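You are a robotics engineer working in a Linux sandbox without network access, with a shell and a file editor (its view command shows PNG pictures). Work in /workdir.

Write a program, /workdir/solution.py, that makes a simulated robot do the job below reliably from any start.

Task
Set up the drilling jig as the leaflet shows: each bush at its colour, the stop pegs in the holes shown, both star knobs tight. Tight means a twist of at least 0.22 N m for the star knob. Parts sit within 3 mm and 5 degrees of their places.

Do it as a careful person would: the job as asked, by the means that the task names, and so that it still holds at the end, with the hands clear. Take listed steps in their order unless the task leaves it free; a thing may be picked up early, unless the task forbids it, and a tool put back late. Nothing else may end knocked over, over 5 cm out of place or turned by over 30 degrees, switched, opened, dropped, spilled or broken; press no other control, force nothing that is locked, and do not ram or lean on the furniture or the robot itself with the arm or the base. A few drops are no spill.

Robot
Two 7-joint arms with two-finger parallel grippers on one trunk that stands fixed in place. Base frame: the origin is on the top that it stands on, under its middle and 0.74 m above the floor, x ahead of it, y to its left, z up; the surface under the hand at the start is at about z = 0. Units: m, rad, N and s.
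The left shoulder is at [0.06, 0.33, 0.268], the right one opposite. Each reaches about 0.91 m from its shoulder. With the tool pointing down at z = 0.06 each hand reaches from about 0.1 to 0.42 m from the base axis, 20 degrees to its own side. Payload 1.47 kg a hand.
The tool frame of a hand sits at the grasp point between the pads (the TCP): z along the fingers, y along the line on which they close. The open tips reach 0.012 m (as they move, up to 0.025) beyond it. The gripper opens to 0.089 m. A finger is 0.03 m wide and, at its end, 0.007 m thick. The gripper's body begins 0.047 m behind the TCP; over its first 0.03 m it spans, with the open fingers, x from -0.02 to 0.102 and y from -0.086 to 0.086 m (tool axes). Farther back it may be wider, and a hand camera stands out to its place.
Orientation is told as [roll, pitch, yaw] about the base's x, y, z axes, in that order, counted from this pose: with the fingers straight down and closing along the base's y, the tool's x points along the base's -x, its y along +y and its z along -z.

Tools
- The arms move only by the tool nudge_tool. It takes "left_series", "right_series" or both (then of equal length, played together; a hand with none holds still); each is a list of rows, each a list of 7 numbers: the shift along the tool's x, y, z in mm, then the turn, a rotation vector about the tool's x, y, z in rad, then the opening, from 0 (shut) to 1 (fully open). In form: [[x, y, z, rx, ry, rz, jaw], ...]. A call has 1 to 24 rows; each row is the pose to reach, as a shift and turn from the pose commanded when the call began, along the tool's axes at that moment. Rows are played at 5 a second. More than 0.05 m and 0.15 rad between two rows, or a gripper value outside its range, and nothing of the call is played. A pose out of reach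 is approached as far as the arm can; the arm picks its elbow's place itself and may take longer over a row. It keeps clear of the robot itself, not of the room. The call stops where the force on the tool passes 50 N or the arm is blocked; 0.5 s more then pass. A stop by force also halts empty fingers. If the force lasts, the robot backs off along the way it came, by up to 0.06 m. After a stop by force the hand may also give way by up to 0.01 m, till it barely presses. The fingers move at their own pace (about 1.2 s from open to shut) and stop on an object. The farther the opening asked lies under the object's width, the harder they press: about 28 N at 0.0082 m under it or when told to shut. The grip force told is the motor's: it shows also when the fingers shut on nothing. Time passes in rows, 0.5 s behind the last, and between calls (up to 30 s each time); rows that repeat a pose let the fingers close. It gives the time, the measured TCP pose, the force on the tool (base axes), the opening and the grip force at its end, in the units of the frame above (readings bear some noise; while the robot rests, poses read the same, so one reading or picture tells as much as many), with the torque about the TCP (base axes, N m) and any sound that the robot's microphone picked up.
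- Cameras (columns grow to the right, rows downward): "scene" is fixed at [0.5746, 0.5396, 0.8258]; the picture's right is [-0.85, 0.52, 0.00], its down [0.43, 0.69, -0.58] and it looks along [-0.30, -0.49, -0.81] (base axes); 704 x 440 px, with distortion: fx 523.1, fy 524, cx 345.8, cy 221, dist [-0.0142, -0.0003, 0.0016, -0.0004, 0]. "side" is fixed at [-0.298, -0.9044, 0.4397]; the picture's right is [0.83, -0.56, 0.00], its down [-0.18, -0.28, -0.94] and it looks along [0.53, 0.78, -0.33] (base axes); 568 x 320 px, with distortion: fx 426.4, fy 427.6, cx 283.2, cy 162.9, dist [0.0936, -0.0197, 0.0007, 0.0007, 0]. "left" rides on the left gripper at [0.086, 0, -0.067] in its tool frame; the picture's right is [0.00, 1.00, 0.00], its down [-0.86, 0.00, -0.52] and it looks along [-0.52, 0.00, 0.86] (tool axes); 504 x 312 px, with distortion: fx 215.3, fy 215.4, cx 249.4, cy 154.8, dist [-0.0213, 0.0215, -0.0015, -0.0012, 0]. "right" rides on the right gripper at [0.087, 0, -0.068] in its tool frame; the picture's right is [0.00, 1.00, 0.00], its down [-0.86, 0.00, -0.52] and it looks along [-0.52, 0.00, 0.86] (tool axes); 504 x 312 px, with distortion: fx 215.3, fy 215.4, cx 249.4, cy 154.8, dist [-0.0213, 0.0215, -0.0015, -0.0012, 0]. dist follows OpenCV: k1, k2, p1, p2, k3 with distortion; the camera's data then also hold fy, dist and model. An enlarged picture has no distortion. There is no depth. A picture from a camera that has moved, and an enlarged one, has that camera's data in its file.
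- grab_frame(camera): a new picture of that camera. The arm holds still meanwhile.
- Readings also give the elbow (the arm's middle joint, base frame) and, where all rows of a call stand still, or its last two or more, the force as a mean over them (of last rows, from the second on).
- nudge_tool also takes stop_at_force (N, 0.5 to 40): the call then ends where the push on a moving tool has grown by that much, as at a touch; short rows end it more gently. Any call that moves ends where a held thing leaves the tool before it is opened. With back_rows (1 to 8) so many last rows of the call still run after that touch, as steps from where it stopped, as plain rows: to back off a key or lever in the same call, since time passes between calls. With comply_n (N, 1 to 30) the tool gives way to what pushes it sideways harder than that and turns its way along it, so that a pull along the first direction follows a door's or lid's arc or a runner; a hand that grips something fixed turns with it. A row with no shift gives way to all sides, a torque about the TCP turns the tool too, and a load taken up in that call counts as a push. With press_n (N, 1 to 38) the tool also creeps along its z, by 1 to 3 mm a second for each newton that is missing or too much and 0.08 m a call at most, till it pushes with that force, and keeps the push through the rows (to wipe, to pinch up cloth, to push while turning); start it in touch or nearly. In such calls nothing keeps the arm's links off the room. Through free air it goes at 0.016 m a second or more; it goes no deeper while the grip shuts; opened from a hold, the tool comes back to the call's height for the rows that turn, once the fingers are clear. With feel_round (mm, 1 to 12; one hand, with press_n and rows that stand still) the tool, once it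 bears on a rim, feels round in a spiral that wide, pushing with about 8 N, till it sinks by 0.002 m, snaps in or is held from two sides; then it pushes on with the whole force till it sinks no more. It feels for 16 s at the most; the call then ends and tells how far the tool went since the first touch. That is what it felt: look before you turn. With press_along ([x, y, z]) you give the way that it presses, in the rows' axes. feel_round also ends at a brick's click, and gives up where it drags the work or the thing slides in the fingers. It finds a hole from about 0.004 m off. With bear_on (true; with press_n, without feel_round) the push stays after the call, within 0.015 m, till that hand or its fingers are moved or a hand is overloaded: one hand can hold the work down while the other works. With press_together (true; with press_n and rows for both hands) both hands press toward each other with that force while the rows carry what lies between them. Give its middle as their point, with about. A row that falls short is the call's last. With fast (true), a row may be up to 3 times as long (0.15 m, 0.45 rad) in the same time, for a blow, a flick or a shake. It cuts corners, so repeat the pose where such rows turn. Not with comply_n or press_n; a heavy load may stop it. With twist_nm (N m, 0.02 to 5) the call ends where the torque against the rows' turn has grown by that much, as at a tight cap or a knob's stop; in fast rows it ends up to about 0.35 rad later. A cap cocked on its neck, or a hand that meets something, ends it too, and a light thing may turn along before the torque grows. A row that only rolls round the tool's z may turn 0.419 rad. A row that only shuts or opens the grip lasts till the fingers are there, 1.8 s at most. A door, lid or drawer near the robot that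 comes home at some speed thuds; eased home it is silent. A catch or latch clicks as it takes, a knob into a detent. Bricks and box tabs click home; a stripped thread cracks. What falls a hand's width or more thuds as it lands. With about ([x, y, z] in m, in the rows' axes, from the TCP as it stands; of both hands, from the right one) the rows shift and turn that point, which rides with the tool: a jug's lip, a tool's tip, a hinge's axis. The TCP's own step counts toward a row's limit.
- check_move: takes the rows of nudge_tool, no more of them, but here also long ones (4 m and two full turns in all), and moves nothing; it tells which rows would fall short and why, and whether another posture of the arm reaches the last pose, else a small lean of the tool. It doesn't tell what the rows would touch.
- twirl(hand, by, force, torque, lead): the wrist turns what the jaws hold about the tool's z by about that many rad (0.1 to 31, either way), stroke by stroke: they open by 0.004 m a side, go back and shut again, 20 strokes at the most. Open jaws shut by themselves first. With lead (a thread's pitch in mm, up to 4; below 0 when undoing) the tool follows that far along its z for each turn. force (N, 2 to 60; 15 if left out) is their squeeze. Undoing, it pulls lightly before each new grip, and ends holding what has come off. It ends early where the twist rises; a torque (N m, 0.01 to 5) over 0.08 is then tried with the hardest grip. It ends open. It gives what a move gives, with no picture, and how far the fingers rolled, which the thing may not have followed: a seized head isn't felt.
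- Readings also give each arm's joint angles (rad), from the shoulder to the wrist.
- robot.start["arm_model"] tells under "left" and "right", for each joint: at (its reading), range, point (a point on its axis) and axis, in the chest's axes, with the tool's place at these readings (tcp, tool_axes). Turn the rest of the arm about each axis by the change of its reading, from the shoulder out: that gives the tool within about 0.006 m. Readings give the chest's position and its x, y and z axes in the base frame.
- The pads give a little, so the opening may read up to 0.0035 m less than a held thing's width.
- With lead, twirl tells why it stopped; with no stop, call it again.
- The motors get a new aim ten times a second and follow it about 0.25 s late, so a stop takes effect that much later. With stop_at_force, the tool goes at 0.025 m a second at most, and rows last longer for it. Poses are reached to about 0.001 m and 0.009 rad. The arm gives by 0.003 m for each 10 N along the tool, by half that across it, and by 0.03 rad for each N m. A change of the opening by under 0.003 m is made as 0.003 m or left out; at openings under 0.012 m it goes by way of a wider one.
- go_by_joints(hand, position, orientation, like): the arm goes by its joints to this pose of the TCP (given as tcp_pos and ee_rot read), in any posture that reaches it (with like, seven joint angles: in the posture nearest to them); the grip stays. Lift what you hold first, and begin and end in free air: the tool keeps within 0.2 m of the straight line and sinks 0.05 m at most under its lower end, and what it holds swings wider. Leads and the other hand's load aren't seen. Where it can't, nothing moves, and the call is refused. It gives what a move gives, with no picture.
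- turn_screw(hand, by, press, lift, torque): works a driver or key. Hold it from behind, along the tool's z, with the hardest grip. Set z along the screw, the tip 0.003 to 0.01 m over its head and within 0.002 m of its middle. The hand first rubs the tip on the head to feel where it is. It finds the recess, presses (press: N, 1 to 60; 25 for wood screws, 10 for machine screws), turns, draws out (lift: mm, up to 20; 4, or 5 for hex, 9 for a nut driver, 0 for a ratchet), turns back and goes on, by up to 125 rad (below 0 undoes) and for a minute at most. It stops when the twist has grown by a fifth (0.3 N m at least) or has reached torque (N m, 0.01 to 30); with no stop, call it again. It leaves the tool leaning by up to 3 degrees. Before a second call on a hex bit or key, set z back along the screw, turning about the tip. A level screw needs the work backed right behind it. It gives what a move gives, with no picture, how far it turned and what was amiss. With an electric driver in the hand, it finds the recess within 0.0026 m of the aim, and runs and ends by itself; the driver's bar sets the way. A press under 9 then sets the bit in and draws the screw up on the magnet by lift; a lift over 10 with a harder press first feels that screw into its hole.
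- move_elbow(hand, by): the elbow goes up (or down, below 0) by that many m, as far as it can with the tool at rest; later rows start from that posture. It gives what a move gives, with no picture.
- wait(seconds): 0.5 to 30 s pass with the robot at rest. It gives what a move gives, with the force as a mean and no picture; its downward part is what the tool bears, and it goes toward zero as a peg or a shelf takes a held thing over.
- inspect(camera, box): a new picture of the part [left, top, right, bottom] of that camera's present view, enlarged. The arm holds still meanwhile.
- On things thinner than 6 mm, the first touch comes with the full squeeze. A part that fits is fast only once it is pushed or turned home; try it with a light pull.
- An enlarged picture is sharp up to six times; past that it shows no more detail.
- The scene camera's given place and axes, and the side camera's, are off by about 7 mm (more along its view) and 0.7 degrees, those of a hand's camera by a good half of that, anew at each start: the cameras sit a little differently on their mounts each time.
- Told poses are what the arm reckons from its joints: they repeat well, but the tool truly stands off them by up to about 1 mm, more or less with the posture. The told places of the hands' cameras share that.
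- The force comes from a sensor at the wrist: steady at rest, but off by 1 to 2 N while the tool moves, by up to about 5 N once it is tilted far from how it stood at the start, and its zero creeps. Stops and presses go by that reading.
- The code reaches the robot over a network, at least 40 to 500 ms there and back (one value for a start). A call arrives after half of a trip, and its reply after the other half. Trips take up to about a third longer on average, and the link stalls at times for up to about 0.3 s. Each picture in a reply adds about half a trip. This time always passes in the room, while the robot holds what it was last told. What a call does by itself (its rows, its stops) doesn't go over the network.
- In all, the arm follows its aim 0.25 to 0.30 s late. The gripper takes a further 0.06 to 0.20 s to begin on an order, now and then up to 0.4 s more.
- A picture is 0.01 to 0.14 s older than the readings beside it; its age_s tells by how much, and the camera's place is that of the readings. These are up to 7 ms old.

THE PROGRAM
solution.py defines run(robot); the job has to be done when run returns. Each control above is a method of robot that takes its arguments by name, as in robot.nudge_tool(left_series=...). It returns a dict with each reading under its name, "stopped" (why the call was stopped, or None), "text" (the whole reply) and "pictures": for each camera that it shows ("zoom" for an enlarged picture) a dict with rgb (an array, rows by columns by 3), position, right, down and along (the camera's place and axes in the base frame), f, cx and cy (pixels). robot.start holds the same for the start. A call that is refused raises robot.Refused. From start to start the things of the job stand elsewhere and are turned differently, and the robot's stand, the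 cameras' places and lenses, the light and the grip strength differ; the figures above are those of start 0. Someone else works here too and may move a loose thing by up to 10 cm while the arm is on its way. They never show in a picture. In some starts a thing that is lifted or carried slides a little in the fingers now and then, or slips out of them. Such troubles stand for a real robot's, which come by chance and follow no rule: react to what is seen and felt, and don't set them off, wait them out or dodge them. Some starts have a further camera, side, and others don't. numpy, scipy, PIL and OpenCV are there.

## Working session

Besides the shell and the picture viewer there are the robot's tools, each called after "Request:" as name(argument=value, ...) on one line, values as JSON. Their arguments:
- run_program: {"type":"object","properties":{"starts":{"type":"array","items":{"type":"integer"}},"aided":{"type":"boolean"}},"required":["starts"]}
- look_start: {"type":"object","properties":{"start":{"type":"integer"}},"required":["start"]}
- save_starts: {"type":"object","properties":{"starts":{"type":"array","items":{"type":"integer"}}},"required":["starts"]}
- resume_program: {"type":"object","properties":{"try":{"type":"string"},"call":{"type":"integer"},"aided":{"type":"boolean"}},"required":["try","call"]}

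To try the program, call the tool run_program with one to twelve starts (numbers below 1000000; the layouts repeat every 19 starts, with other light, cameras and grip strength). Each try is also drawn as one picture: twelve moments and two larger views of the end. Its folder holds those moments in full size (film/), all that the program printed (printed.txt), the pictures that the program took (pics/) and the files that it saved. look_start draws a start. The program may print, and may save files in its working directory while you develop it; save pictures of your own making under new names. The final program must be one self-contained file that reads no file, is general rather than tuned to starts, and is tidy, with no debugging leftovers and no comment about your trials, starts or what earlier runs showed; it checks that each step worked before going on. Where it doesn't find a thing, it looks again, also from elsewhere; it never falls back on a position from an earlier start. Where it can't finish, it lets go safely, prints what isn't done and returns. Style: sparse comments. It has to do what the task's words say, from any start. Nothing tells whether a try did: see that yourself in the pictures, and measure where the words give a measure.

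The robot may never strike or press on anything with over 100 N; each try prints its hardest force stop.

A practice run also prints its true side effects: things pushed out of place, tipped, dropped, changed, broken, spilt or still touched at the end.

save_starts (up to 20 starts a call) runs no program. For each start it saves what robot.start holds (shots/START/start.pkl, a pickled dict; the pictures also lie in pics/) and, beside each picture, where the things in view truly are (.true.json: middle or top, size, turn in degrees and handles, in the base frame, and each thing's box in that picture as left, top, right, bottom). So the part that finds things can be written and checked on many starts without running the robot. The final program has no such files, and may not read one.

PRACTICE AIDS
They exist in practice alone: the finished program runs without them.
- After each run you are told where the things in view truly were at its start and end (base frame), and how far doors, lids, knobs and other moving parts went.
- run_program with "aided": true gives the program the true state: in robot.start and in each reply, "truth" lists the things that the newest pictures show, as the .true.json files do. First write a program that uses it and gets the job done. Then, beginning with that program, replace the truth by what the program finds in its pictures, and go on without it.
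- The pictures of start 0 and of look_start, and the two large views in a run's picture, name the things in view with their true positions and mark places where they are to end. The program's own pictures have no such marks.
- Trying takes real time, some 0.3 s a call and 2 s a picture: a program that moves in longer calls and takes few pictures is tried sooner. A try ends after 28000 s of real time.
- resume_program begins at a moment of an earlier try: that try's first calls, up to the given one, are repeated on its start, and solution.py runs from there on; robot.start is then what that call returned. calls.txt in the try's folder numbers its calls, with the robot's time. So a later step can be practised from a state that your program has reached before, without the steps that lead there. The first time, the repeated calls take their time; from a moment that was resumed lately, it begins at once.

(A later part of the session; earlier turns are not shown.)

```bash
cd /workdir && cat src/20_chain.py src/22_arm.py src/24_room.py
```

```text
# ---------------------------------------------------------------- kinematics

class Chain:
    """One arm's joints, from the robot's own description."""

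    def __init__(self, model, chest):
        self.at, self.limits = np.array(model['at']), np.array(model['range'])
        self.points, self.axes = apply(chest, model['point']), unit(model['axis']) @ chest[:3, :3].T
        u, _, vt = np.linalg.svd(np.array(model['tool_axes']).T)
        self.tool = chest @ pose(model['tcp'], u @ vt)
        self.base = self.points[0] * [1, 1, 0]

    def forward(self, q):
        R, t = np.eye(3), np.zeros(3)
        points, axes = np.empty((7, 3)), np.empty((7, 3))
        for i in range(7):
            points[i], axes[i] = R @ self.points[i] + t, R @ self.axes[i]
            R = R @ turn(self.axes[i] * (q[i] - self.at[i]))
            t = points[i] - R @ self.points[i]
        return pose(t, R) @ self.tool, points, axes

    def solve(self, T, q, wish=None, steps=40):
        """Joint angles for a pose, reached from q, or None. wish: a joint and the angle that it should have."""
        q = np.array(q, float)
        for i in range(steps):
            now, points, axes = self.forward(q)
            miss = np.r_[T[:3, 3] - now[:3, 3], 0.25 * cv2.Rodrigues(T[:3, :3] @ now[:3, :3].T)[0].ravel()]
            J = np.vstack([np.cross(axes, now[:3, 3] - points).T, 0.25 * axes.T])
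            back = J.T @ np.linalg.inv(J @ J.T + 2e-5 * np.eye(6))
            step = back @ miss
            if wish is not None and i < steps - 8:
                j, angle = wish
                free = (np.eye(7) - back @ J)[j]
                step += free * (angle - q[j] - step[j]) / (free[j] + 0.02)
            if np.linalg.norm(miss) < 3e-4 and np.abs(step).max() < 0.01:
                return q
            q += step * min(1, 0.4 / np.abs(step).max())
        return None

    def margin(self, q):
        return np.minimum(q - self.limits[:, 0], self.limits[:, 1] - q)

    def posture(self, T, twist=0.0):
        """An elbow-up posture for a pose, or None. A twisted forearm brings the hand nearer to its own base."""
        wrist = T[:3, 3] - 0.247 * T[:3, 2] - self.base
        heading = np.arctan2(wrist[1], wrist[0]) * self.axes[0, 2]
        far = np.clip(np.hypot(*wrist[:2]) / 0.7, 0, 1)
        q = np.array([heading, 1.8 * far - 0.7, 0, 3.3 - 2.3 * far, twist, 0.6 * np.cos(twist), 0])
        q[6] = np.sign(self.axes[6] @ self.tool[:3, 2]) * np.arctan2(*(self.forward(q)[0][:3, :3].T @ T[:3, 0])[1::-1])
        q = self.solve(T, q, (4, twist) if twist else (2, 0.0))
        if q is None:
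            return None
        q[[0, 2, 4, 6]] = wrap(q[[0, 2, 4, 6]])
        return q if self.margin(q).min() > 0.0 else None
# ---------------------------------------------------------------- moving and looking

class Trouble(Exception):
    """A step that did not work."""


class Refusal(Trouble):
    """A call that the robot would not make; nothing has moved."""


def subdivide(start, poses, step=0.045, swing=0.135):
    out = []
    for end in poses:
        distance, angle = between(start, end)
        n = max(1, int(np.ceil(max(distance / step, angle / swing))))
        out += [blend(start, end, (i + 1) / n) for i in range(n)]
        start = end
    return out


class Arm:
    def __init__(self, robot, state, side):
        self.robot, self.state, self.side = robot, state, side
        chest = pose(state['chest position'], np.array(state['chest axes']).T)
        self.chain = Chain(state['arm_model'][side], chest)
        self.base = self.chain.base
        self.lens = state['pictures'][side]
        self.camera = inv(self.T) @ View(self.lens).told
        self.mount = np.eye(4)
        self.opening = FULL_GAP
        self.held = self.grasp = None

    @property
    def T(self):
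        angles = self.state[self.side + '_ee_rot']
        return pose(self.state[self.side + '_tcp_pos'], Rotation.from_euler('xyz', angles).as_matrix() @ DOWN)

    @property
    def q(self):
        return np.array(self.state[self.side + '_joint angles'])

    @property
    def gap(self):
        return self.state[self.side + '_finger_gap']

    @property
    def force(self):
        return np.array(self.state[self.side + '_contact_force'])

    def call(self, name, **arguments):
        try:
            reply = getattr(self.robot, name)(**arguments)
        except self.robot.Refused as refusal:
            raise Refusal(f'{name} was refused: {refusal}')
        self.state.update({k: v for k, v in reply.items() if k != 'pictures'})
        return reply

    def rows(self, poses):
        back, jaw = inv(self.T), float(np.clip(self.opening / FULL_GAP, 0, 1))
        steps = [back @ T for T in poses]
        return {self.side + '_series': [[*map(float, D[:3, 3] / MM), *map(float, turn_of(D[:3, :3])), jaw] for D in steps]}

    def follow(self, poses, step=0.045, **options):
        """Goes through the poses on straight lines. Returns why it was stopped, or None."""
        rest = subdivide(self.T, poses, step)
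        while rest:
            n = max(1, min(next((i for i, T in enumerate(rest) if between(self.T, T)[1] > 2.6), 24), 24))
            stopped = self.call('nudge_tool', **self.rows(rest[:n]), **options)['stopped']
            rest = rest[n:]
            if stopped or (rest and between(self.T, rest[0])[0] > step + 0.02):
                return stopped or 'fell short'
            rest = subdivide(self.T, rest[:1], step + 0.004, 0.145) + rest[1:]
        return None

    def settle(self, T, within=0.2 * MM):
        for _ in range(4):
            distance, angle = between(self.T, T)
            if distance < within and angle < 12 * within:
                break
            self.follow([T])

    def set_gap(self, gap):
        self.opening = gap
        self.call('nudge_tool', **self.rows([self.T] * 2))

    def reaches(self, poses):
        """Asks the robot whether it can follow these poses from where it stands."""
        try:
            return 'fall short' not in self.call('check_move', **self.rows(poses))['text']
        except Refusal:
            return False

    def go_by_joints(self, T, q):
        angles = Rotation.from_matrix(T[:3, :3] @ DOWN).as_euler('xyz')
        return self.call('go_by_joints', hand=self.side, position=T[:3, 3].tolist(), orientation=angles.tolist(),
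                         like=[float(a) for a in q])['stopped']

    def polar(self, T):
        """A pose as seen from the arm's base: heading, radius, height, lean (2) and twist (0: camera outward)."""
        x, y, z = T[:3, 3] - self.base
        heading = np.arctan2(y, x)
        R = turn(-Z * heading) @ T[:3, :3]
        lean = unit(np.cross(-Z, R[:, 2])) * np.arccos(np.clip(-R[2, 2], -1, 1))
        return np.array([heading, np.hypot(x, y), z, *lean[:2], yaw_of(turn(-lean) @ R)])

    def from_polar(self, heading, radius, height, lean_x=0.0, lean_y=0.0, twist=0.0):
        R = turn(Z * heading)
        return pose(self.base + R @ [radius, 0, height], R @ turn([lean_x, lean_y, 0]) @ tool_down(np.pi + twist))

    def view_from(self, T):
        """The view that the camera would have at this tool pose."""
        view = View(self.lens, self.mount)
        view.told = T @ self.camera
        return view

    def look(self, points=None, most=6.0):
        """A picture, enlarged round the given points."""
        whole = self.view_from(self.T)
        size = np.array([whole.width, whole.height])
        if points is not None:
            pixels = np.clip(whole.project(points), 0, size)
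            half = size / 2 * np.clip((np.ptp(pixels, axis=0) / size).max(), 1 / most, 1)
            middle = np.clip((pixels.min(0) + pixels.max(0)) / 2, half, size - half)
        if points is None or half[0] > 0.47 * size[0]:
            data = self.call('grab_frame', camera=self.side)['pictures'][self.side]
        else:
            corners = [int(round(v)) for v in (*(middle - half), *(middle + half))]
            data = self.call('inspect', camera=self.side, box=corners)['pictures']['zoom']
        view = View(data, self.mount)
        view.tool = view.told @ inv(self.camera)
        view.screens = [s.moved(view.tool) for s in finger_solids(self.gap)]
        return view

    def links(self, q):
        """Points that lie within 0.05 of the skin of the upper arm, elbow, forearm and wrist."""
        T, p, axes = self.chain.forward(q)
        over = p[6] - 0.11 * T[:3, 2]
        along = unit(axes[4] * np.sign(axes[4] @ (p[4] - p[3])))
        line = [p[1], p[2], p[3], p[4] - 0.28 * along, p[4], over, p[6]]
        wide = [(p[3], axes[3] * 0.065), (p[4] - 0.28 * along, axes[3] * 0.055), (p[4], axes[5] * 0.04)]
        pairs = list(zip(line, line[1:])) + [(c - d, c + d) for c, d in wide]
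        return np.vstack([np.linspace(a, b, 5) for a, b in pairs])
# ---------------------------------------------------------------- the room, and ways through it

POLE = [rod(45, (0, 60)), box((-110, 60), (-32, 32), (45, 115)),
        Solid(pose((-0.105, 0, 0.45), turn(Y * -0.27)), (0.024, 0.024, 0.37), True)]
TABLE = box((-2000, 2000), (-2000, 2000), (-500, 0))


class Room:
    """What is known to stand on the bench, and the two arms."""

    def __init__(self, robot):
        state = dict(robot.start)
        self.arms = [Arm(robot, state, side) for side in ('left', 'right')]
        self.things, self.plate, self.leaflet, self.fixtures = [], None, None, []

    def other(self, arm):
        return self.arms[arm is self.arms[0]]

    def tall(self):
        """The leaflet and the walls; until they are found, wherever they may be."""
        if self.plate is None:
            return POLE + [box((620, 2000), (-2000, 2000), (0, 2000)), box((-2000, 2000), (500, 2000), (0, 2000)),
                           box((380, 800), (-700, 700), (0, 270))]
        walls = [box((385, 2000), (-2000, 2000), (0, 2000)), box((-2000, 2000), (675, 2000), (0, 2000))]
        card = [box((110, 400), (-330, 330), (0, 270)).moved(self.plate.T)] if self.leaflet is None else \
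            [s.moved(self.leaflet) for s in LEAFLET_SOLIDS]
        return POLE + card + [s.moved(self.plate.T) for s in walls]

    def solids(self, without=()):
        held = [arm.held for arm in self.arms]
        low = [s for t in self.things if t not in without and t not in held for s in t.solids()]
        bases = [s.moved(pose(arm.base)) for arm in self.arms for s in (rod(66, (0, 30)), rod(56, (0, 330)))]
        return [TABLE] + self.tall() + self.fixtures + low + bases

    def hand_points(self, arm, gap=None, load=True):
        points = [HAND_POINTS, finger_points(round((arm.gap if gap is None else gap) / MM))]
        if load and arm.held:
            points += [s.surface(0.008) for s in arm.held.solids(arm.grasp)]
        return np.vstack(points)

    def arm_is_clear(self, arm, q):
        return clearance(arm.links(q)[5:], [TABLE] + self.tall(), 0.07) > 0.06

    def line_is_clear(self, start, end, points, solids):
        least = min(0.01, *(clearance(apply(T, points), solids) - 0.001 for T in (start, end)))
        return all(clearance(apply(T, points), solids) >= least for T in subdivide(start, [end], 0.015, 0.08))

    def swing_is_clear(self, arm, q0, q1, points, solids):
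        """Whether the hand and arm stay in free air, and near the straight line, while the joints go from q0 to q1."""
        steps = np.linspace(q0, q1, int(np.abs(q1 - q0).max() / 0.08) + 3)
        poses = [arm.chain.forward(q)[0] for q in steps]
        path = np.array([T[:3, 3] for T in poses])
        off_line = np.linalg.norm(np.cross(path - path[0], unit(path[-1] - path[0])), axis=1).max()
        if off_line > 0.16 or path[:, 2].min() < min(path[0, 2], path[-1, 2]) - 0.035:
            return False
        tall = [TABLE] + self.tall()
        room = min(0.06, *(clearance(arm.links(q)[5:], tall, 0.07) - 0.003 for q in (q0, q1)))
        least = min(0.03, *(clearance(apply(T, points), solids) - 0.004 for T in (poses[0], poses[-1])))
        return least > 0.006 and all(clearance(apply(T, points), solids) >= least for T in poses) \
            and all(clearance(arm.links(q)[5:], tall, 0.07) >= room for q in steps)

    def route(self, arm, goal):
        """Legs (pose, joint angles or None for a straight line) that lead to the goal; None if there is no way."""
        solids, points = self.solids(), self.hand_points(arm, max(arm.gap, arm.opening))[::2]
        here, there = arm.polar(arm.T), arm.polar(goal)
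        distance, angle = between(arm.T, goal)
        if distance < 0.13 and angle < 0.5 and abs(here[5] - there[5]) < 1 \
                and self.line_is_clear(arm.T, goal, points, solids) and arm.reaches([goal]):
            return [(goal, None)]
        for radius, height in itertools.product((None, 0.3), (0.0, 0.15, 0.22, 0.34, 0.42)):
            up, over = (shifted(T, Z * max(0.0, height - T[2, 3])) for T in (arm.T, goal))
            stops = [over]
            if radius:
                middle = (here + there) / 2
                stops.insert(0, arm.from_polar(middle[0], radius, max(height, middle[2]), twist=middle[5]))
            angles = [arm.chain.solve(up, arm.q)] + [self.posture(arm, T) for T in stops]
            if any(q is None for q in angles) or (not height and min(here[2], there[2]) < 0.11):
                continue
            if (self.line_is_clear(arm.T, up, points, solids) and self.line_is_clear(over, goal, points, solids)
                    and all(self.swing_is_clear(arm, a, b, points, solids) for a, b in zip(angles, angles[1:]))
                    and (height <= here[2] or arm.reaches([up]))):
                return [(up, None)] * bool(height > here[2]) + list(zip(stops, angles[1:])) \
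                    + [(goal, None)] * bool(height > there[2])
        return None

    def travel(self, arm, goal, alone=True):
        """Takes the hand to the goal through free air. False if there is no way."""
        if alone:
            self.park(self.other(arm))
        legs = self.route(arm, goal)
        for T, q in legs or []:
            try:
                stopped = arm.follow([T]) if q is None else arm.go_by_joints(T, q)
            except Refusal:
                return False
            if stopped:
                raise Trouble(f'the {arm.side} arm was stopped on its way: {stopped}')
        return bool(legs) and between(arm.T, goal)[0] < 0.01

    def park(self, arm):
        rest = arm.from_polar(0.0, 0.22, 0.56)
        if between(arm.T, rest)[0] < 0.01 or self.travel(arm, rest, alone=False):
            return
        arm.follow([shifted(arm.T, Z * max(0.0, 0.38 - arm.T[2, 3]))])
        arm.go_by_joints(rest, arm.chain.posture(rest))

    def posture(self, arm, T):
        """A posture for the pose with room to spare at its joints and round its links, or None."""
        q = arm.chain.posture(T)
        if q is None or (arm.chain.margin(q) < [0.1, 0.1, 0.1, 0.03, 0.1, 0.1, 0.25]).any():
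            return None
        return q if self.arm_is_clear(arm, q) else None

    def in_sight(self, eye, point, solids):
        return not any(s.hides(eye, np.array([point]))[0] for s in solids)

    def vantages(self, arm, point, distance, cost, pitches=(0.0, 0.2, 0.4, 0.54)):
        """Tool poses from which the camera sees the point, cheapest first; cost takes the way from point to camera."""
        heading = arm.polar(pose(point))[0]
        solids, points = self.solids(), self.hand_points(arm)[::3]
        screens = self.tall() + solids[-4:]
        options = []
        for twist, pitch in itertools.product(np.linspace(-2.4, 2.4, 13), pitches):
            R = tool_down(heading + np.pi + twist, pitch)
            back = -R @ arm.camera[:3, :3] @ unit([0, -0.12, 1])
            T = pose(point + distance * back - R @ arm.camera[:3, 3], R)
            options.append((cost(back, R) + 0.03 * abs(arm.polar(T)[5] - arm.polar(arm.T)[5]), len(options), T, back))
        for _, _, T, back in sorted(options):
            if (self.in_sight(point + distance * back, point + 0.01 * back, screens)
                    and clearance(apply(T, points), solids) > 0.025 and self.posture(arm, T) is not None):
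                yield T

    def go_to_see(self, arm, point, distance, cost=lambda back, R: 1 - back[2], **options):
        return any(self.travel(arm, T) for T in itertools.islice(self.vantages(arm, point, distance, cost, **options), 5))
```

```bash
cd /workdir && cat src/30_fit.py src/50_handle.py dev.py sheet.py mk; nproc; free -g
```

```text
# ---------------------------------------------------------------- fitting shapes to edges

def sample(image, pixels):
    p = np.asarray(pixels, np.float32)
    flat = p.reshape(-1, 2)
    pad = -len(flat) % 1024 + 1024
    grid = np.vstack([flat, np.zeros((pad, 2), np.float32)]).reshape(-1, 1024, 2)
    out = cv2.remap(image, grid, None, cv2.INTER_LINEAR, borderMode=cv2.BORDER_REPLICATE)
    return out.reshape(-1, *image.shape[2:])[:len(flat)].reshape(p.shape[:-1] + image.shape[2:])


def smooth_of(view):
    if not hasattr(view, 'smooth'):
        view.smooth = cv2.GaussianBlur(view.rgb.astype(np.float32), (0, 0), 0.8)
    return view.smooth


def visible_edges(view, shape, T, screens=()):
    """Points in the part's frame, their pixels, the normals (toward a polygon's inside) and the dark sides."""
    eye = view.T[:3, 3]
    rows = shape.seen_from(apply(inv(T), eye))
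    points = apply(T, rows[:, :3])
    pixels = view.project(points)
    keep = view.inside(pixels, 3) & ((points - eye) @ view.T[:3, 2] > 0.02)
    for s in (*screens, *getattr(view, 'screens', ())):
        keep &= ~s.hides(eye, points, 0.6 * MM)
    tangent = unit(view.project(points + rows[:, 3:6] @ T[:3, :3].T * 1e-4) - pixels)
    normal = np.column_stack([tangent[:, 1], -tangent[:, 0]])
    return rows[keep, :3], pixels[keep], normal[keep], rows[keep, 6]


def edge_profiles(view, pixels, normal, dark, reach):
    """Edge strength along each normal, at half-pixel offsets."""
    offsets = np.arange(-int(2 * reach) - 1, int(2 * reach) + 2) * 0.5
    line = pixels[:, None] + np.r_[offsets[0] - 1, offsets[0] - 0.5, offsets, offsets[-1] + 0.5,
                                   offsets[-1] + 1][:, None] * normal[:, None]
    side = np.column_stack([-normal[:, 1], normal[:, 0]])[:, None]
    colour = sum(sample(smooth_of(view), line + k * side) for k in (-1.2, 0, 1.2)) / 3
    step = colour[:, 4:] - colour[:, :-4]
    strength = np.linalg.norm(step, axis=-1) / np.sqrt(colour.mean(-1).mean(-1, keepdims=True) + 20)
    strength[step.sum(-1) * dark[:, None] > 0] *= 0.2
    return offsets, strength


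def match_edges(view, pixels, normal, dark, reach):
    """Offset of the best edge along each normal, and a weight for it."""
    offsets, s = edge_profiles(view, pixels, normal, dark, reach)
    peaks = (s[:, 1:-1] >= s[:, :-2]) & (s[:, 1:-1] > s[:, 2:])
    merit = np.sqrt(s[:, 1:-1]) * peaks * np.exp(-0.7 * (offsets[1:-1] / reach) ** 2)
    i, n = merit.argmax(1) + 1, np.arange(len(s))
    a, b, c = s[n, i - 1], s[n, i], s[n, i + 1]
    offset = offsets[i] + 0.5 * np.clip(0.5 * (a - c) / np.minimum(a - 2 * b + c, -1e-6), -1, 1)
    return offset, np.clip((b - 0.35) / 1.0, 0, 1) * (merit.max(1) > 0)


def moved_by(T, d):
    return pose(T[:3, 3] + d[:3], turn(d[3:]) @ T[:3, :3])


def scale_at(view, point):
    """Pixels per metre."""
    return view.f[0] / max((point - view.T[:3, 3]) @ view.T[:3, 2], 0.03)


def fit(views, shape, T, slack, reach, screens=(), axes=np.eye(3)):
    """Refines a pose. slack: its prior spread in mm and degrees along the given axes; reach: search width in m.

    Returns the pose and the share of the visible edges that were found where it puts them."""
    slack = np.array(slack, float) * ([MM] * 3 + [np.pi / 180] * 3)
    basis = np.kron(np.eye(2), axes)[:, slack > 0] * slack[slack > 0]
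    x = np.zeros(basis.shape[1])
    for shrink in (1, 0.7, 0.45, 0.25, 0.12, 0, 0):
        found = []
        for view in views:
            now = moved_by(T, basis @ x)
            points, pixels, normal, dark = visible_edges(view, shape, now, screens)
            if len(points):
                width = np.clip(reach * shrink * scale_at(view, now[:3, 3]), 2.0, 60)
                offset, weight = match_edges(view, pixels, normal, dark, width)
                found.append((view, points, pixels + offset[:, None] * normal, normal, weight, np.full(len(points), width)))
        if not found:
            return T, 0.0
        weight, width = (np.concatenate([f[k] for f in found]) for k in (4, 5))

        def misses(x):
            now = moved_by(T, basis @ x)
            return np.concatenate([((v.project(apply(now, p)) - u) * n).sum(1) for v, p, u, n, _, _ in found])

        r = misses(x)
        J = np.column_stack([(misses(x + e * 1e-3) - r) / 1e-3 for e in np.eye(len(x))])
        step = np.zeros(len(x))
        for soft in (0.6, 0.4, 0.3, 0.25, 0.25):
            w = weight / (1 + ((r + J @ step) / (soft * width)) ** 2) ** 2 / (0.4 * width + 0.7) ** 2
            step = -np.linalg.solve(J.T @ (J * w[:, None]) + np.eye(len(x)), J.T @ (w * r) + x)
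        x = x + step
    hits = weight * np.exp(-0.5 * ((r + J @ step) / 1.0) ** 2)
    return moved_by(T, basis @ x), float(hits.sum() / max(len(hits), 20))
# ---------------------------------------------------------------- picking and placing

# Per kind, in mm: width between the pads, height of the fingertips on the part, its way from first touch to its seat.
HOLDS = {'fence': (18, 18.0, 13.0), 'riser': (36, 10.0, STUD_TOP - PLATE_TOP), 'bar': (38, 1.0, STUD_TOP - 48),
         'washer': (24, -3.0, STUD_TOP - BAR_TOP), 'knob': (35, 9.0, STUD_TOP - BAR_TOP - 2.5), 'peg': (22, 16.5, 14.0),
         **{colour: (22, 15.2, 13.5) for colour in BORES}}
TURNS = {'fence': 2, 'bar': 2, 'riser': 4, 'knob': 6}


def grasp_pose(kind, yaw, lean=0.0, side=0.0, along=0.0, low=None):
    """The part's pose in the tool's frame. side: where its axis crosses the pads' ends, toward their lower corner."""
    width, usual, _ = HOLDS[kind]
    height = (usual if low is None else low) + (16 - side) * np.sin(abs(lean))
    R = tool_down(yaw, lean)
    on_pads = np.array([-np.copysign(side, lean) * MM, 0, tip_reach(width * MM)])
    return inv(pose(np.array([0, along, height]) * MM - R @ on_pads, R))


def upright_grasps(thing):
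    """(cost, grasp) for a part that stands as it will in the jig."""
    n = TURNS.get(thing.kind, 24)
    first = np.pi / 2 if n == 2 else 0.0
    leans = [(0.0, 0, 0.0), (0.0, 7, 0.2), (0.0, -7, 0.2)] + [(s * lean, 8, 2.5 * lean) for lean in (0.15, 0.3, 0.45) for s in (-1, 1)]
    for k, (lean, side, cost), along in itertools.product(range(n), leans, (0, -25, 25) if n == 2 else (0,)):
        yield cost + abs(along) / 50, grasp_pose(thing.kind, first + 2 * np.pi * k / n, lean, side, along)


def corners_of(thing, T=None, grow=1.25):
    points = np.vstack([s.surface(1.0) for s in thing.solids(T)])
    middle = (points.min(0) + points.max(0)) / 2
    return middle + (points - middle) * grow


class Hands:
    """Takes parts and sets them down."""

    def __init__(self, room):
        self.room = room

    def hand_room(self, T, gap, solids, rise=(0.0, 0.02, 0.05)):
        """Free space round the hand at a pose and on its way down to it; the body counts as needing 5 mm more."""
        fingers, least = finger_points(round(gap / MM)), 0.012
        for dz in rise:
            at = shifted(T, Z * dz)
            least = min(clearance(apply(at, fingers), solids, least), clearance(apply(at, HAND_POINTS), solids, least + 0.005) - 0.005)
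            if least < 0:
                break
        return least

    def pose_cost(self, arm, T, gaps, solids):
        """What speaks against a tool pose (None if it can't be had), and the opening to use there."""
        if abs(arm.polar(T)[5]) > 2.7:
            return None, None
        room, gap = max((self.hand_room(T, g, solids) + 0.15 * g, g) for g in gaps)
        room -= 0.15 * gap
        if room < 0.8 * MM:
            return None, None
        return 1.2 * np.exp(-room / 0.002) + 0.1 * (arm.polar(T)[5] / 2) ** 4 + 30 * (max(gaps) - gap), gap

    def screens(self, without=()):
        return [s for t in self.room.things if t not in without for s in t.solids()]

    def measure_held(self, arm):
        thing = arm.held
        thing.T = arm.T @ arm.grasp
        view = arm.look(corners_of(thing))
        T, score = fit([view], thing.shape, view.tool @ arm.grasp, (3, 1, 3, 1, 4, 1), 3 * MM, axes=view.tool[:3, :3])
        log('held', thing.kind, round(score, 2), (inv(view.tool) @ T)[:3, 3] * 1e3 - arm.grasp[:3, 3] * 1e3, np.degrees(turn_of((inv(view.tool) @ T)[:3, :3] @ arm.grasp[:3, :3].T)))
        arm.grasp = inv(view.tool) @ T
        return score
import pickle, sys, time, json, glob
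from lib import *
from sheet import sheet
np.set_printoptions(precision=3, suppress=True, linewidth=200)
def load(run,start='*'): return pickle.load(open(glob.glob(f'runs/{run:03d}_start{start}/shots.pkl')[0],'rb'))
def draw(view, items, k=1, screens=()):
    im=cv2.resize(view.rgb,None,fx=k,fy=k,interpolation=cv2.INTER_CUBIC)
    for shape,T in items:
        p,u,n,d=visible_edges(view,shape,T,screens)
        for a in (u+0.5)*k-0.5: cv2.circle(im,(int(a[0]*16),int(a[1]*16)),16,(0,255,0),-1,cv2.LINE_AA,4)
    return im
def ortho(view,z,x0,x1,y0,y1,res,T=np.eye(4)):
    xs=np.arange(x1,x0,-res); ys=np.arange(y1,y0,-res)
    P=np.stack([*np.meshgrid(xs,ys,indexing='ij'),np.full((len(xs),len(ys)),z)],-1)
    P=apply(T,P)
    u=view.project(P); ok=view.inside(u)&((P-view.T[:3,3])@view.T[:3,2]>0)
    return sample(view.rgb,u)*ok[...,None].astype(np.uint8)

def finger_solids(gap):
    h=gap/2*1e3; tip=np.sqrt(55**2-(h-9)**2)-29.9
    return [box((-16,16),(s*h,s*(h+9)),(tip-25,tip+0.5)) for s in(-1,1)]+[box((-16,16),(s*h,s*(h+22)),(tip-70,tip-25)) for s in(-1,1)]
def sview(s,mount=None):
    v=View(s['data'],mount); v.screens=[b.moved(s['T'][s['hand']]) for b in finger_solids(s['gap'][s['hand']])]; return v
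def ba(views,make,dims,T,free_mount,free_pose=(1,1,1,1,1,1),reaches=(14,8,4,2,2),pervw=False,verbose=True):
    """make(dims)->Shape with static edges only; dims dict mm"""
    keys=list(dims); d0=np.array([dims[k] for k in keys],float); M0=views[0].mount.copy()
    x=np.zeros(12+len(keys))
    def st(x):
        M=M0@pose(x[:3]*1e-3,turn(x[3:6]*1e-3)); 
        for v in views: v.mount=M
        return make(dict(zip(keys,d0+x[12:]))), moved_by(T,x[6:12]*1e-3), M
    pw=np.r_[np.full(6,0.02 if free_mount else 1e3),np.where(np.array(free_pose)>0,0.02,1e3),np.full(len(keys),0.05)]
    for reach in reaches:
        sh,Tn,M=st(x); obs=[]
        for v in views:
            p,u,n,dk=visible_edges(v,sh,Tn)
            idx=np.array([np.argmin(np.abs(sh.edges[:,:3]-a).sum(1)) for a in p],int)
            if len(p)==0: continue
            o,w=match_edges(v,u,n,dk,reach); obs.append((v,idx,u+o[:,None]*n,n,w))
        def res(x,split=False):
            sh,Tn,M=st(x)
            r=[((v.project(apply(Tn,sh.edges[i,:3]))-u)*n).sum(1)*w for v,i,u,n,w in obs]
            return r if split else np.r_[np.concatenate(r),x*pw]
        x=least_squares(res,x,loss='cauchy',f_scale=reach/4,max_nfev=12).x
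    r=res(x,True); sh,Tn,M=st(x)
    if verbose:
        print('mount',M[:3,3]*1e3,np.degrees(turn_of(M[:3,:3])),'pose',Tn[:3,3]*1e3,np.degrees(turn_of(Tn[:3,:3])))
        print({k:round(float(v),2) for k,v in zip(keys,d0+x[12:])}); print('mad',np.array([np.median(np.abs(a)) for a in r]))
    return sh,Tn,M
import sys,pickle,cv2,numpy as np
def sheet(ims,out,cols=3,size=(468,290),labels=None):
    o=[]
    for i,im in enumerate(ims):
        im=cv2.resize(np.ascontiguousarray(im),size,interpolation=cv2.INTER_AREA if im.shape[1]>size[0] else cv2.INTER_CUBIC)
        if labels: cv2.putText(im,str(labels[i]),(4,16),0,0.5,(255,255,0),1,cv2.LINE_AA)
        o.append(im)
    while len(o)%cols: o.append(o[0]*0)
    cv2.imwrite(out,np.vstack([np.hstack(o[i:i+cols]) for i in range(0,len(o),cols)])[...,::-1])
if __name__=='__main__':
    S=pickle.load(open(sys.argv[1]+'/shots.pkl','rb'))
    idx=eval(sys.argv[2]); cols=int(sys.argv[3]) if len(sys.argv)>3 else 3
    w=int(sys.argv[4]) if len(sys.argv)>4 else 468
    sheet([S[i]['data']['rgb'] for i in idx],'tmp/a.png',cols,(w,int(w*312/504)),[f"{i} {S[i]['tag']}" for i in idx]); print(len(S))
#!/bin/bash
cd /workdir
python3 - "$@" <<'PY'
import sys,glob
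parts=[open(f).read().strip('\n') for f in sorted(glob.glob('src/*.py'))]
open('lib.py','w').write('\n\n\n'.join(parts)+'\n')
parts+=[open(f).read().strip('\n') for f in sys.argv[1:]]
open('solution.py','w').write('\n\n\n'.join(parts)+'\n')
PY
python3 -m py_compile solution.py && wc -l solution.py
2
               total        used        free      shared  buff/cache   available
Mem:               3           0           3           0           0           3
Swap:              0           0           0
```

```bash
cd /workdir && python3 sheet.py runs/009_start4 "range(16,40)" 4 400
```

```text
88
```

View /workdir/tmp/a.png

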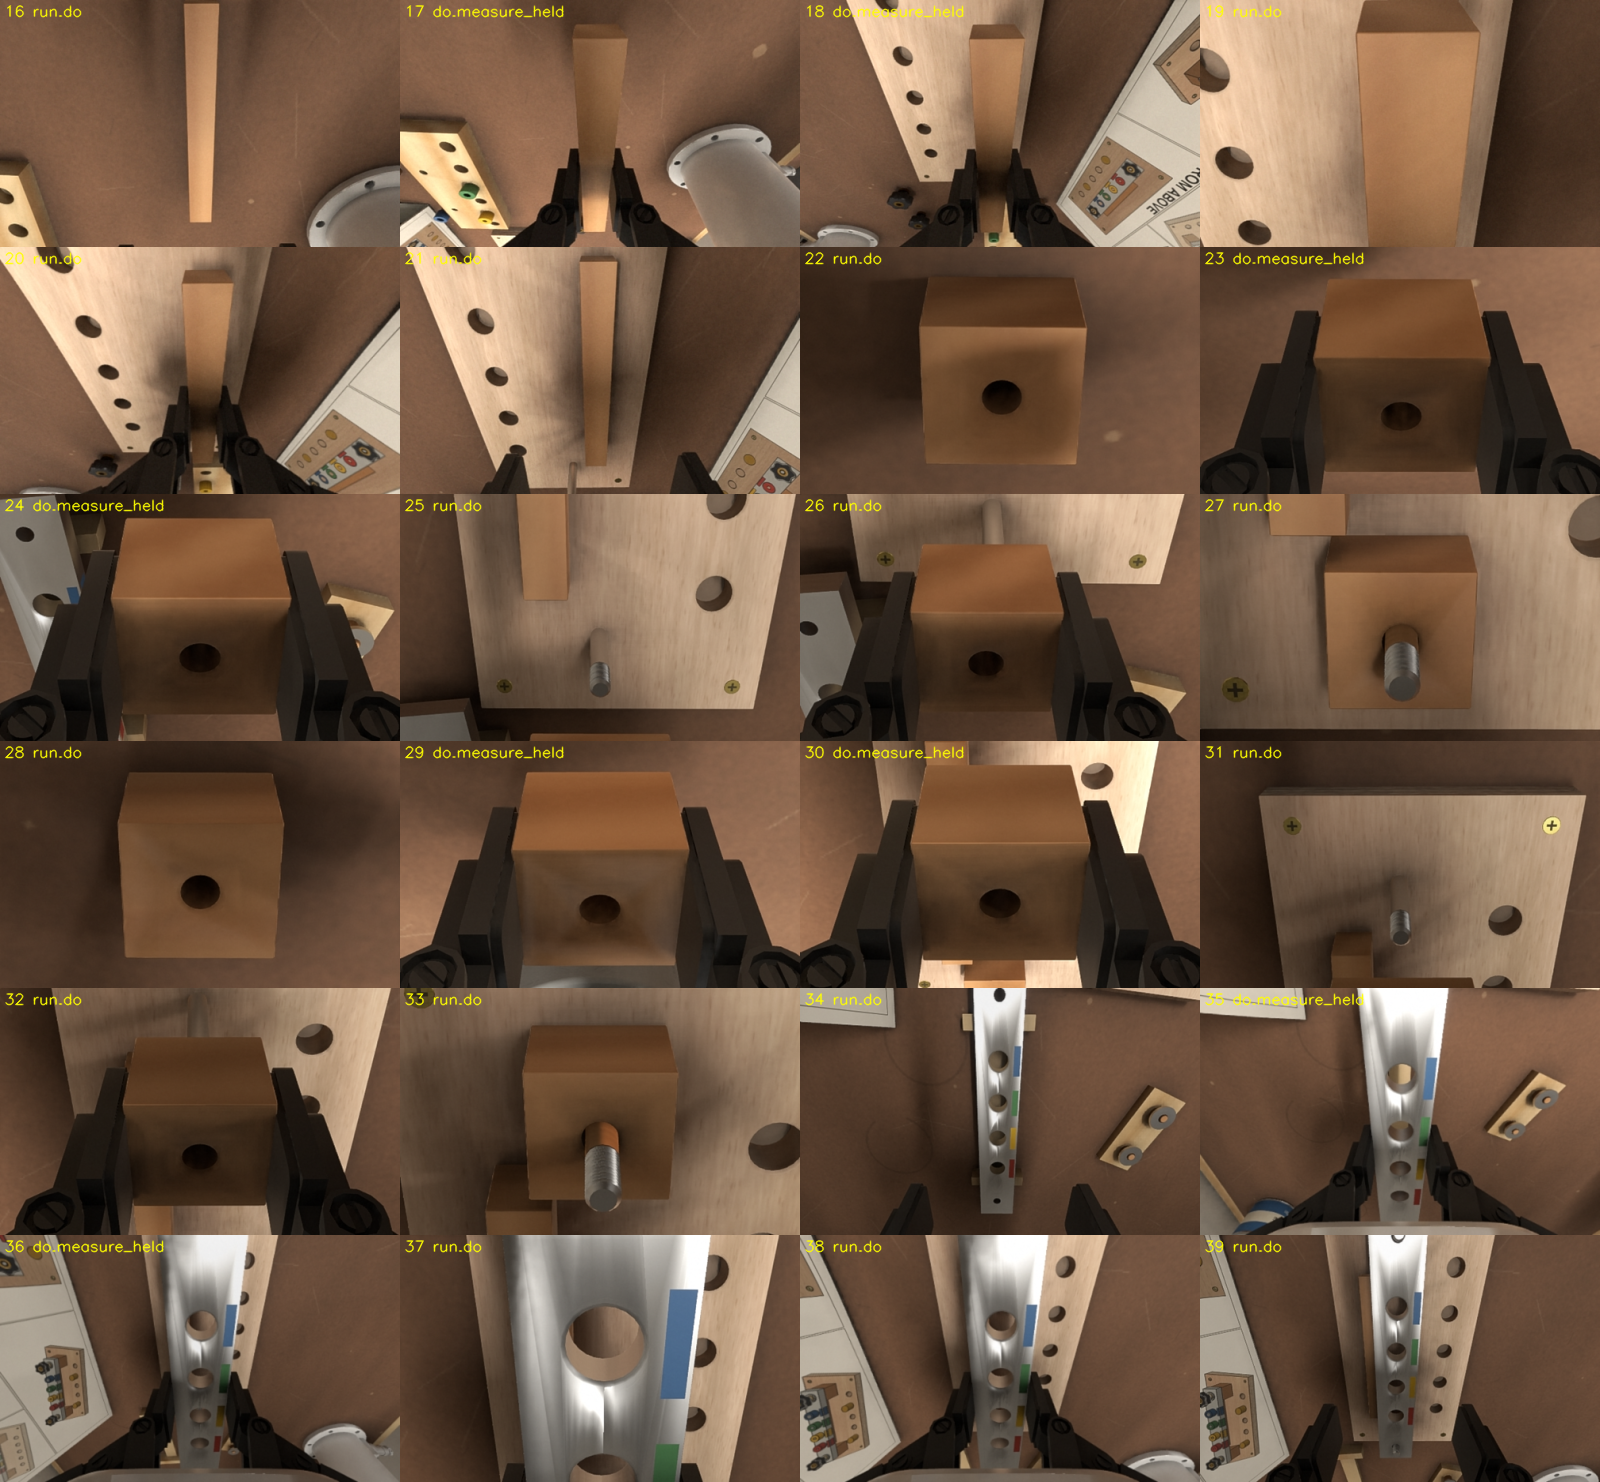

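```bash
cd /workdir && python3 sheet.py runs/009_start4 "range(40,64)" 4 400; sed -n '/picture 22 /,/picture 28 /p' runs/009_start4/log.txt | cut -c1-230 | sed 's/q \[.*\]//' | head -80
```

```text
88
   #91 l picture 22 run.do zoom 4.5
seen riser 0.66 [ 1.198 -0.718 -0.106]
   #92 l nudge_tool 0.7s t=126.6 1  p [298.7 441.2  63.9] F [-0.2 -0.2  0.1] gap 50.0  
   #93 l nudge_tool 0.8s t=127.5 1  p [299.6 441.7  64. ] F [-0.1 -0.1 -0.1] gap 50.0  
   #94 l nudge_tool 0.5s t=128.4 1  p [298.6 441.1  64.2] F [ 0.1 -0.1  0.1] gap 50.0  
   #95 l nudge_tool 0.5s t=129.3 1  p [299.7 441.6  64.4] F [-0.3  0.1  0. ] gap 50.0  
   #96 l nudge_tool 0.6s t=130.2 1  p [298.9 441.1  64.4] F [0.  0.1 0.1] gap 50.0  
   #97 l nudge_tool 1.1s t=132.1 4 {'stop_at_force': 10} p [298.9 441.1  34.3] F [-0.3 -0.3 -0.3] gap 50.0  
   #98 l nudge_tool 1.2s t=133.8 2  p [298.9 441.2  34.1] F [ 0.  -0.1  0.3] gap 35.9  
   #99 l nudge_tool 1.9s t=135.3 4  p [298.9 441.  104.1] F [-0.1  0.  -0.1] gap 35.9  
   #100 l picture 23 do.measure_held zoom 3.1
held riser 0.64 [-2.745  0.328  0.622] [-0.06   0.257  0.272]
   #102 l nudge_tool 1.1s t=136.9 2  p [298.7 440.8 150.6] F [ 0.1  0.3 -0.4] gap 35.9  
   #103 l go_by_joints 2.9s t=139.6 0  p [365.7 149.  166.1] F [ 0.   0.  -0.1] gap 35.9  
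True
   #104 l picture 24 do.measure_held zoom 3.1
held riser 0.63 [-0.14  -0.039  0.029] [ 0.084 -0.529  0.02 ]
   #105 l picture 25 run.do zoom 2.9
base 0.96 [ 0.433 -0.492  0.043] 0.1026296307416551
   #106 l nudge_tool 1.4s t=141.3 2  p [367.7 147.2 111.2] F [-0.2  0.3 -0.3] gap 35.9  
   #107 l nudge_tool 0.9s t=142.2 1  p [368.4 147.7 110.9] F [-0.2  0.1 -0.2] gap 35.9  
   #108 l nudge_tool 0.7s t=143.2 1  p [368.3 147.7 110.9] F [-0.1 -0.1 -0.3] gap 35.9  
   #109 l nudge_tool 0.8s t=144.1 1  p [367.4 147.2 110.7] F [-0.1  0.  -0.2] gap 35.9  
   #110 l nudge_tool 0.7s t=145.0 1  p [368.3 148.5 110.8] F [ 0.  -0.1 -0.2] gap 35.9  
   #111 l picture 26 run.do zoom 2.7
   #112 l nudge_tool 1.6s t=146.6 12 {'stop_at_force': 8} p [369.1 148.  107. ] F [-0.1  0.   0.2] gap 35.9  stopped in row 3 (left hand): the force on the tool changed by as much as wa
INSERT riser off 2.5 left to go [ 3.366  0.263 55.016] F [-0.1  0.   0.2] stopped in row 3 (left hand): the force on the tool changed by as much as was asked; the commanded pose now lies on the row's line, as far along as the tool
   #113 l nudge_tool 1.0s t=147.5 1  p [368.8 148.3 110.8] F [-0.1  0.2 -0.3] gap 35.9  
   #114 l nudge_tool 0.9s t=148.4 1  p [366.7 147.5 110.5] F [ 0.  -0.1  0. ] gap 35.9  
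   #115 l nudge_tool 1.0s t=149.3 1  p [366.8 147.8 111.6] F [ 0.  -0.2 -0.2] gap 35.9  
   #116 l nudge_tool 1.3s t=150.2 1  p [367.7 148.  111.4] F [-0.1  0.1 -0.2] gap 35.9  
   #117 l nudge_tool 1.0s t=151.1 1  p [366.3 147.6 110.2] F [-0.2  0.1 -0.2] gap 35.9  
   #118 l nudge_tool 0.9s t=152.0 1  p [367.7 148.  111.3] F [ 0.   0.3 -0.2] gap 35.9  
   #119 l nudge_tool 1.3s t=153.4 13 {'stop_at_force': 8} p [367.8 147.4 106.8] F [0.  0.1 0.5] gap 35.9  stopped in row 3 (left hand): the force on the tool changed by as much as was a
INSERT riser off 1.5 left to go [ 2.066 -0.337 54.816] F [0.  0.1 0.5] stopped in row 3 (left hand): the force on the tool changed by as much as was asked; the commanded pose now lies on the row's line, as far along as the tool go
   #120 l nudge_tool 0.8s t=154.3 1  p [367.4 147.8 110.6] F [-0.3  0.   0. ] gap 35.9  
   #121 l nudge_tool 0.7s t=155.2 1  p [366.7 147.5 111.7] F [-0.1  0.1 -0.3] gap 35.9  
   #122 l nudge_tool 0.8s t=156.3 1  p [366.6 147.4 110.6] F [ 0.   0.  -0.1] gap 35.9  
   #123 l nudge_tool 0.7s t=157.2 1  p [365.5 148.4 111.4] F [ 0.1  0.2 -0.3] gap 35.9  
   #124 l nudge_tool 0.9s t=158.1 1  p [367.  147.4 111.1] F [-0.3  0.  -0.2] gap 35.9  
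   #125 l nudge_tool 0.7s t=159.0 1  p [366.7 147.4 110.8] F [-0.2  0.2 -0.2] gap 35.9  
   #126 l nudge_tool 1.1s t=160.3 12 {'stop_at_force': 8} p [366.4 147.8 106.6] F [-0.6  0.3  0.7] gap 35.9  stopped in row 3 (left hand): the force on the tool changed by as much as wa
INSERT riser off 0.8 left to go [ 0.906  0.135 54.621] F [-0.6  0.3  0.7] stopped in row 3 (left hand): the force on the tool changed by as much as was asked; the commanded pose now lies on the row's line, as far along as the tool
   #127 l nudge_tool 0.7s t=161.2 1  p [366.1 147.9 110.6] F [-0.1  0.  -0.2] gap 35.9  
   #128 l nudge_tool 0.7s t=162.1 1  p [365.4 147.6 110.8] F [-0.2  0.2 -0.3] gap 35.9  
   #129 l nudge_tool 0.7s t=163.1 1  p [365.3 147.4 111.6] F [-0.1  0.  -0.2] gap 35.9  
   #130 l nudge_tool 0.7s t=164.0 1  p [366.5 147.8 110.4] F [ 0.1  0.1 -0.4] gap 35.9  
   #131 l nudge_tool 0.7s t=164.9 1  p [365.  147.7 111.7] F [-0.2 -0.1 -0.2] gap 35.9  
   #132 l nudge_tool 0.7s t=165.8 1  p [366.1 147.8 110.5] F [-0.2 -0.1 -0.2] gap 35.9  
   #133 l nudge_tool 1.4s t=167.1 12 {'stop_at_force': 8} p [365.9 147.9 106. ] F [-0.7  0.5  0.6] gap 35.9  stopped in row 3 (left hand): the force on the tool changed by as much as wa
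INSERT riser off 0 left to go [ 0.429  0.235 54.021] F [-0.7  0.5  0.6] stopped in row 3 (left hand): the force on the tool changed by as much as was asked; the commanded pose now lies on the row's line, as far along as the tool g
   #134 l nudge_tool 1.6s t=169.0 6 {'press_n': 15} p [365.9 147.9 105.8] F [-6.2  4.1 14.6] gap 35.9  
PRESSED [ 0.252  0.409 53.834] [-6.2  4.1 14.6]
   #135 l nudge_tool 1.3s t=170.9 2  p [365.8 148.  105.6] F [-0.2  0.  -0.1] gap 44.1  
   #136 l nudge_tool 0.7s t=172.4 4  p [365.2 148.2 180.2] F [-0.2  0.1  0. ] gap 44.1  
   #137 l nudge_tool 0.9s t=174.1 2  p [365.2 148.3 180.2] F [0.  0.2 0. ] gap 69.9  
   #138 l picture 27 run.do zoom 5.4
after riser 0.71 [-0.1    0.108 -0.049]
   #139 l go_by_joints 2.2s t=178.5 0  p [138.   51.2 150.1] F [0.1 0.  0.2] gap 69.9  
   #140 l nudge_tool 1.0s t=179.8 2  p [138.2  51.3 104.5] F [-0.3 -0.1  0. ] gap 69.9  
   #141 l nudge_tool 1.0s t=181.6 2  p [138.4  50.6 104.3] F [-0.1  0.1  0.1] gap 69.9  
   #142 l picture 28 run.do zoom 4.5
```

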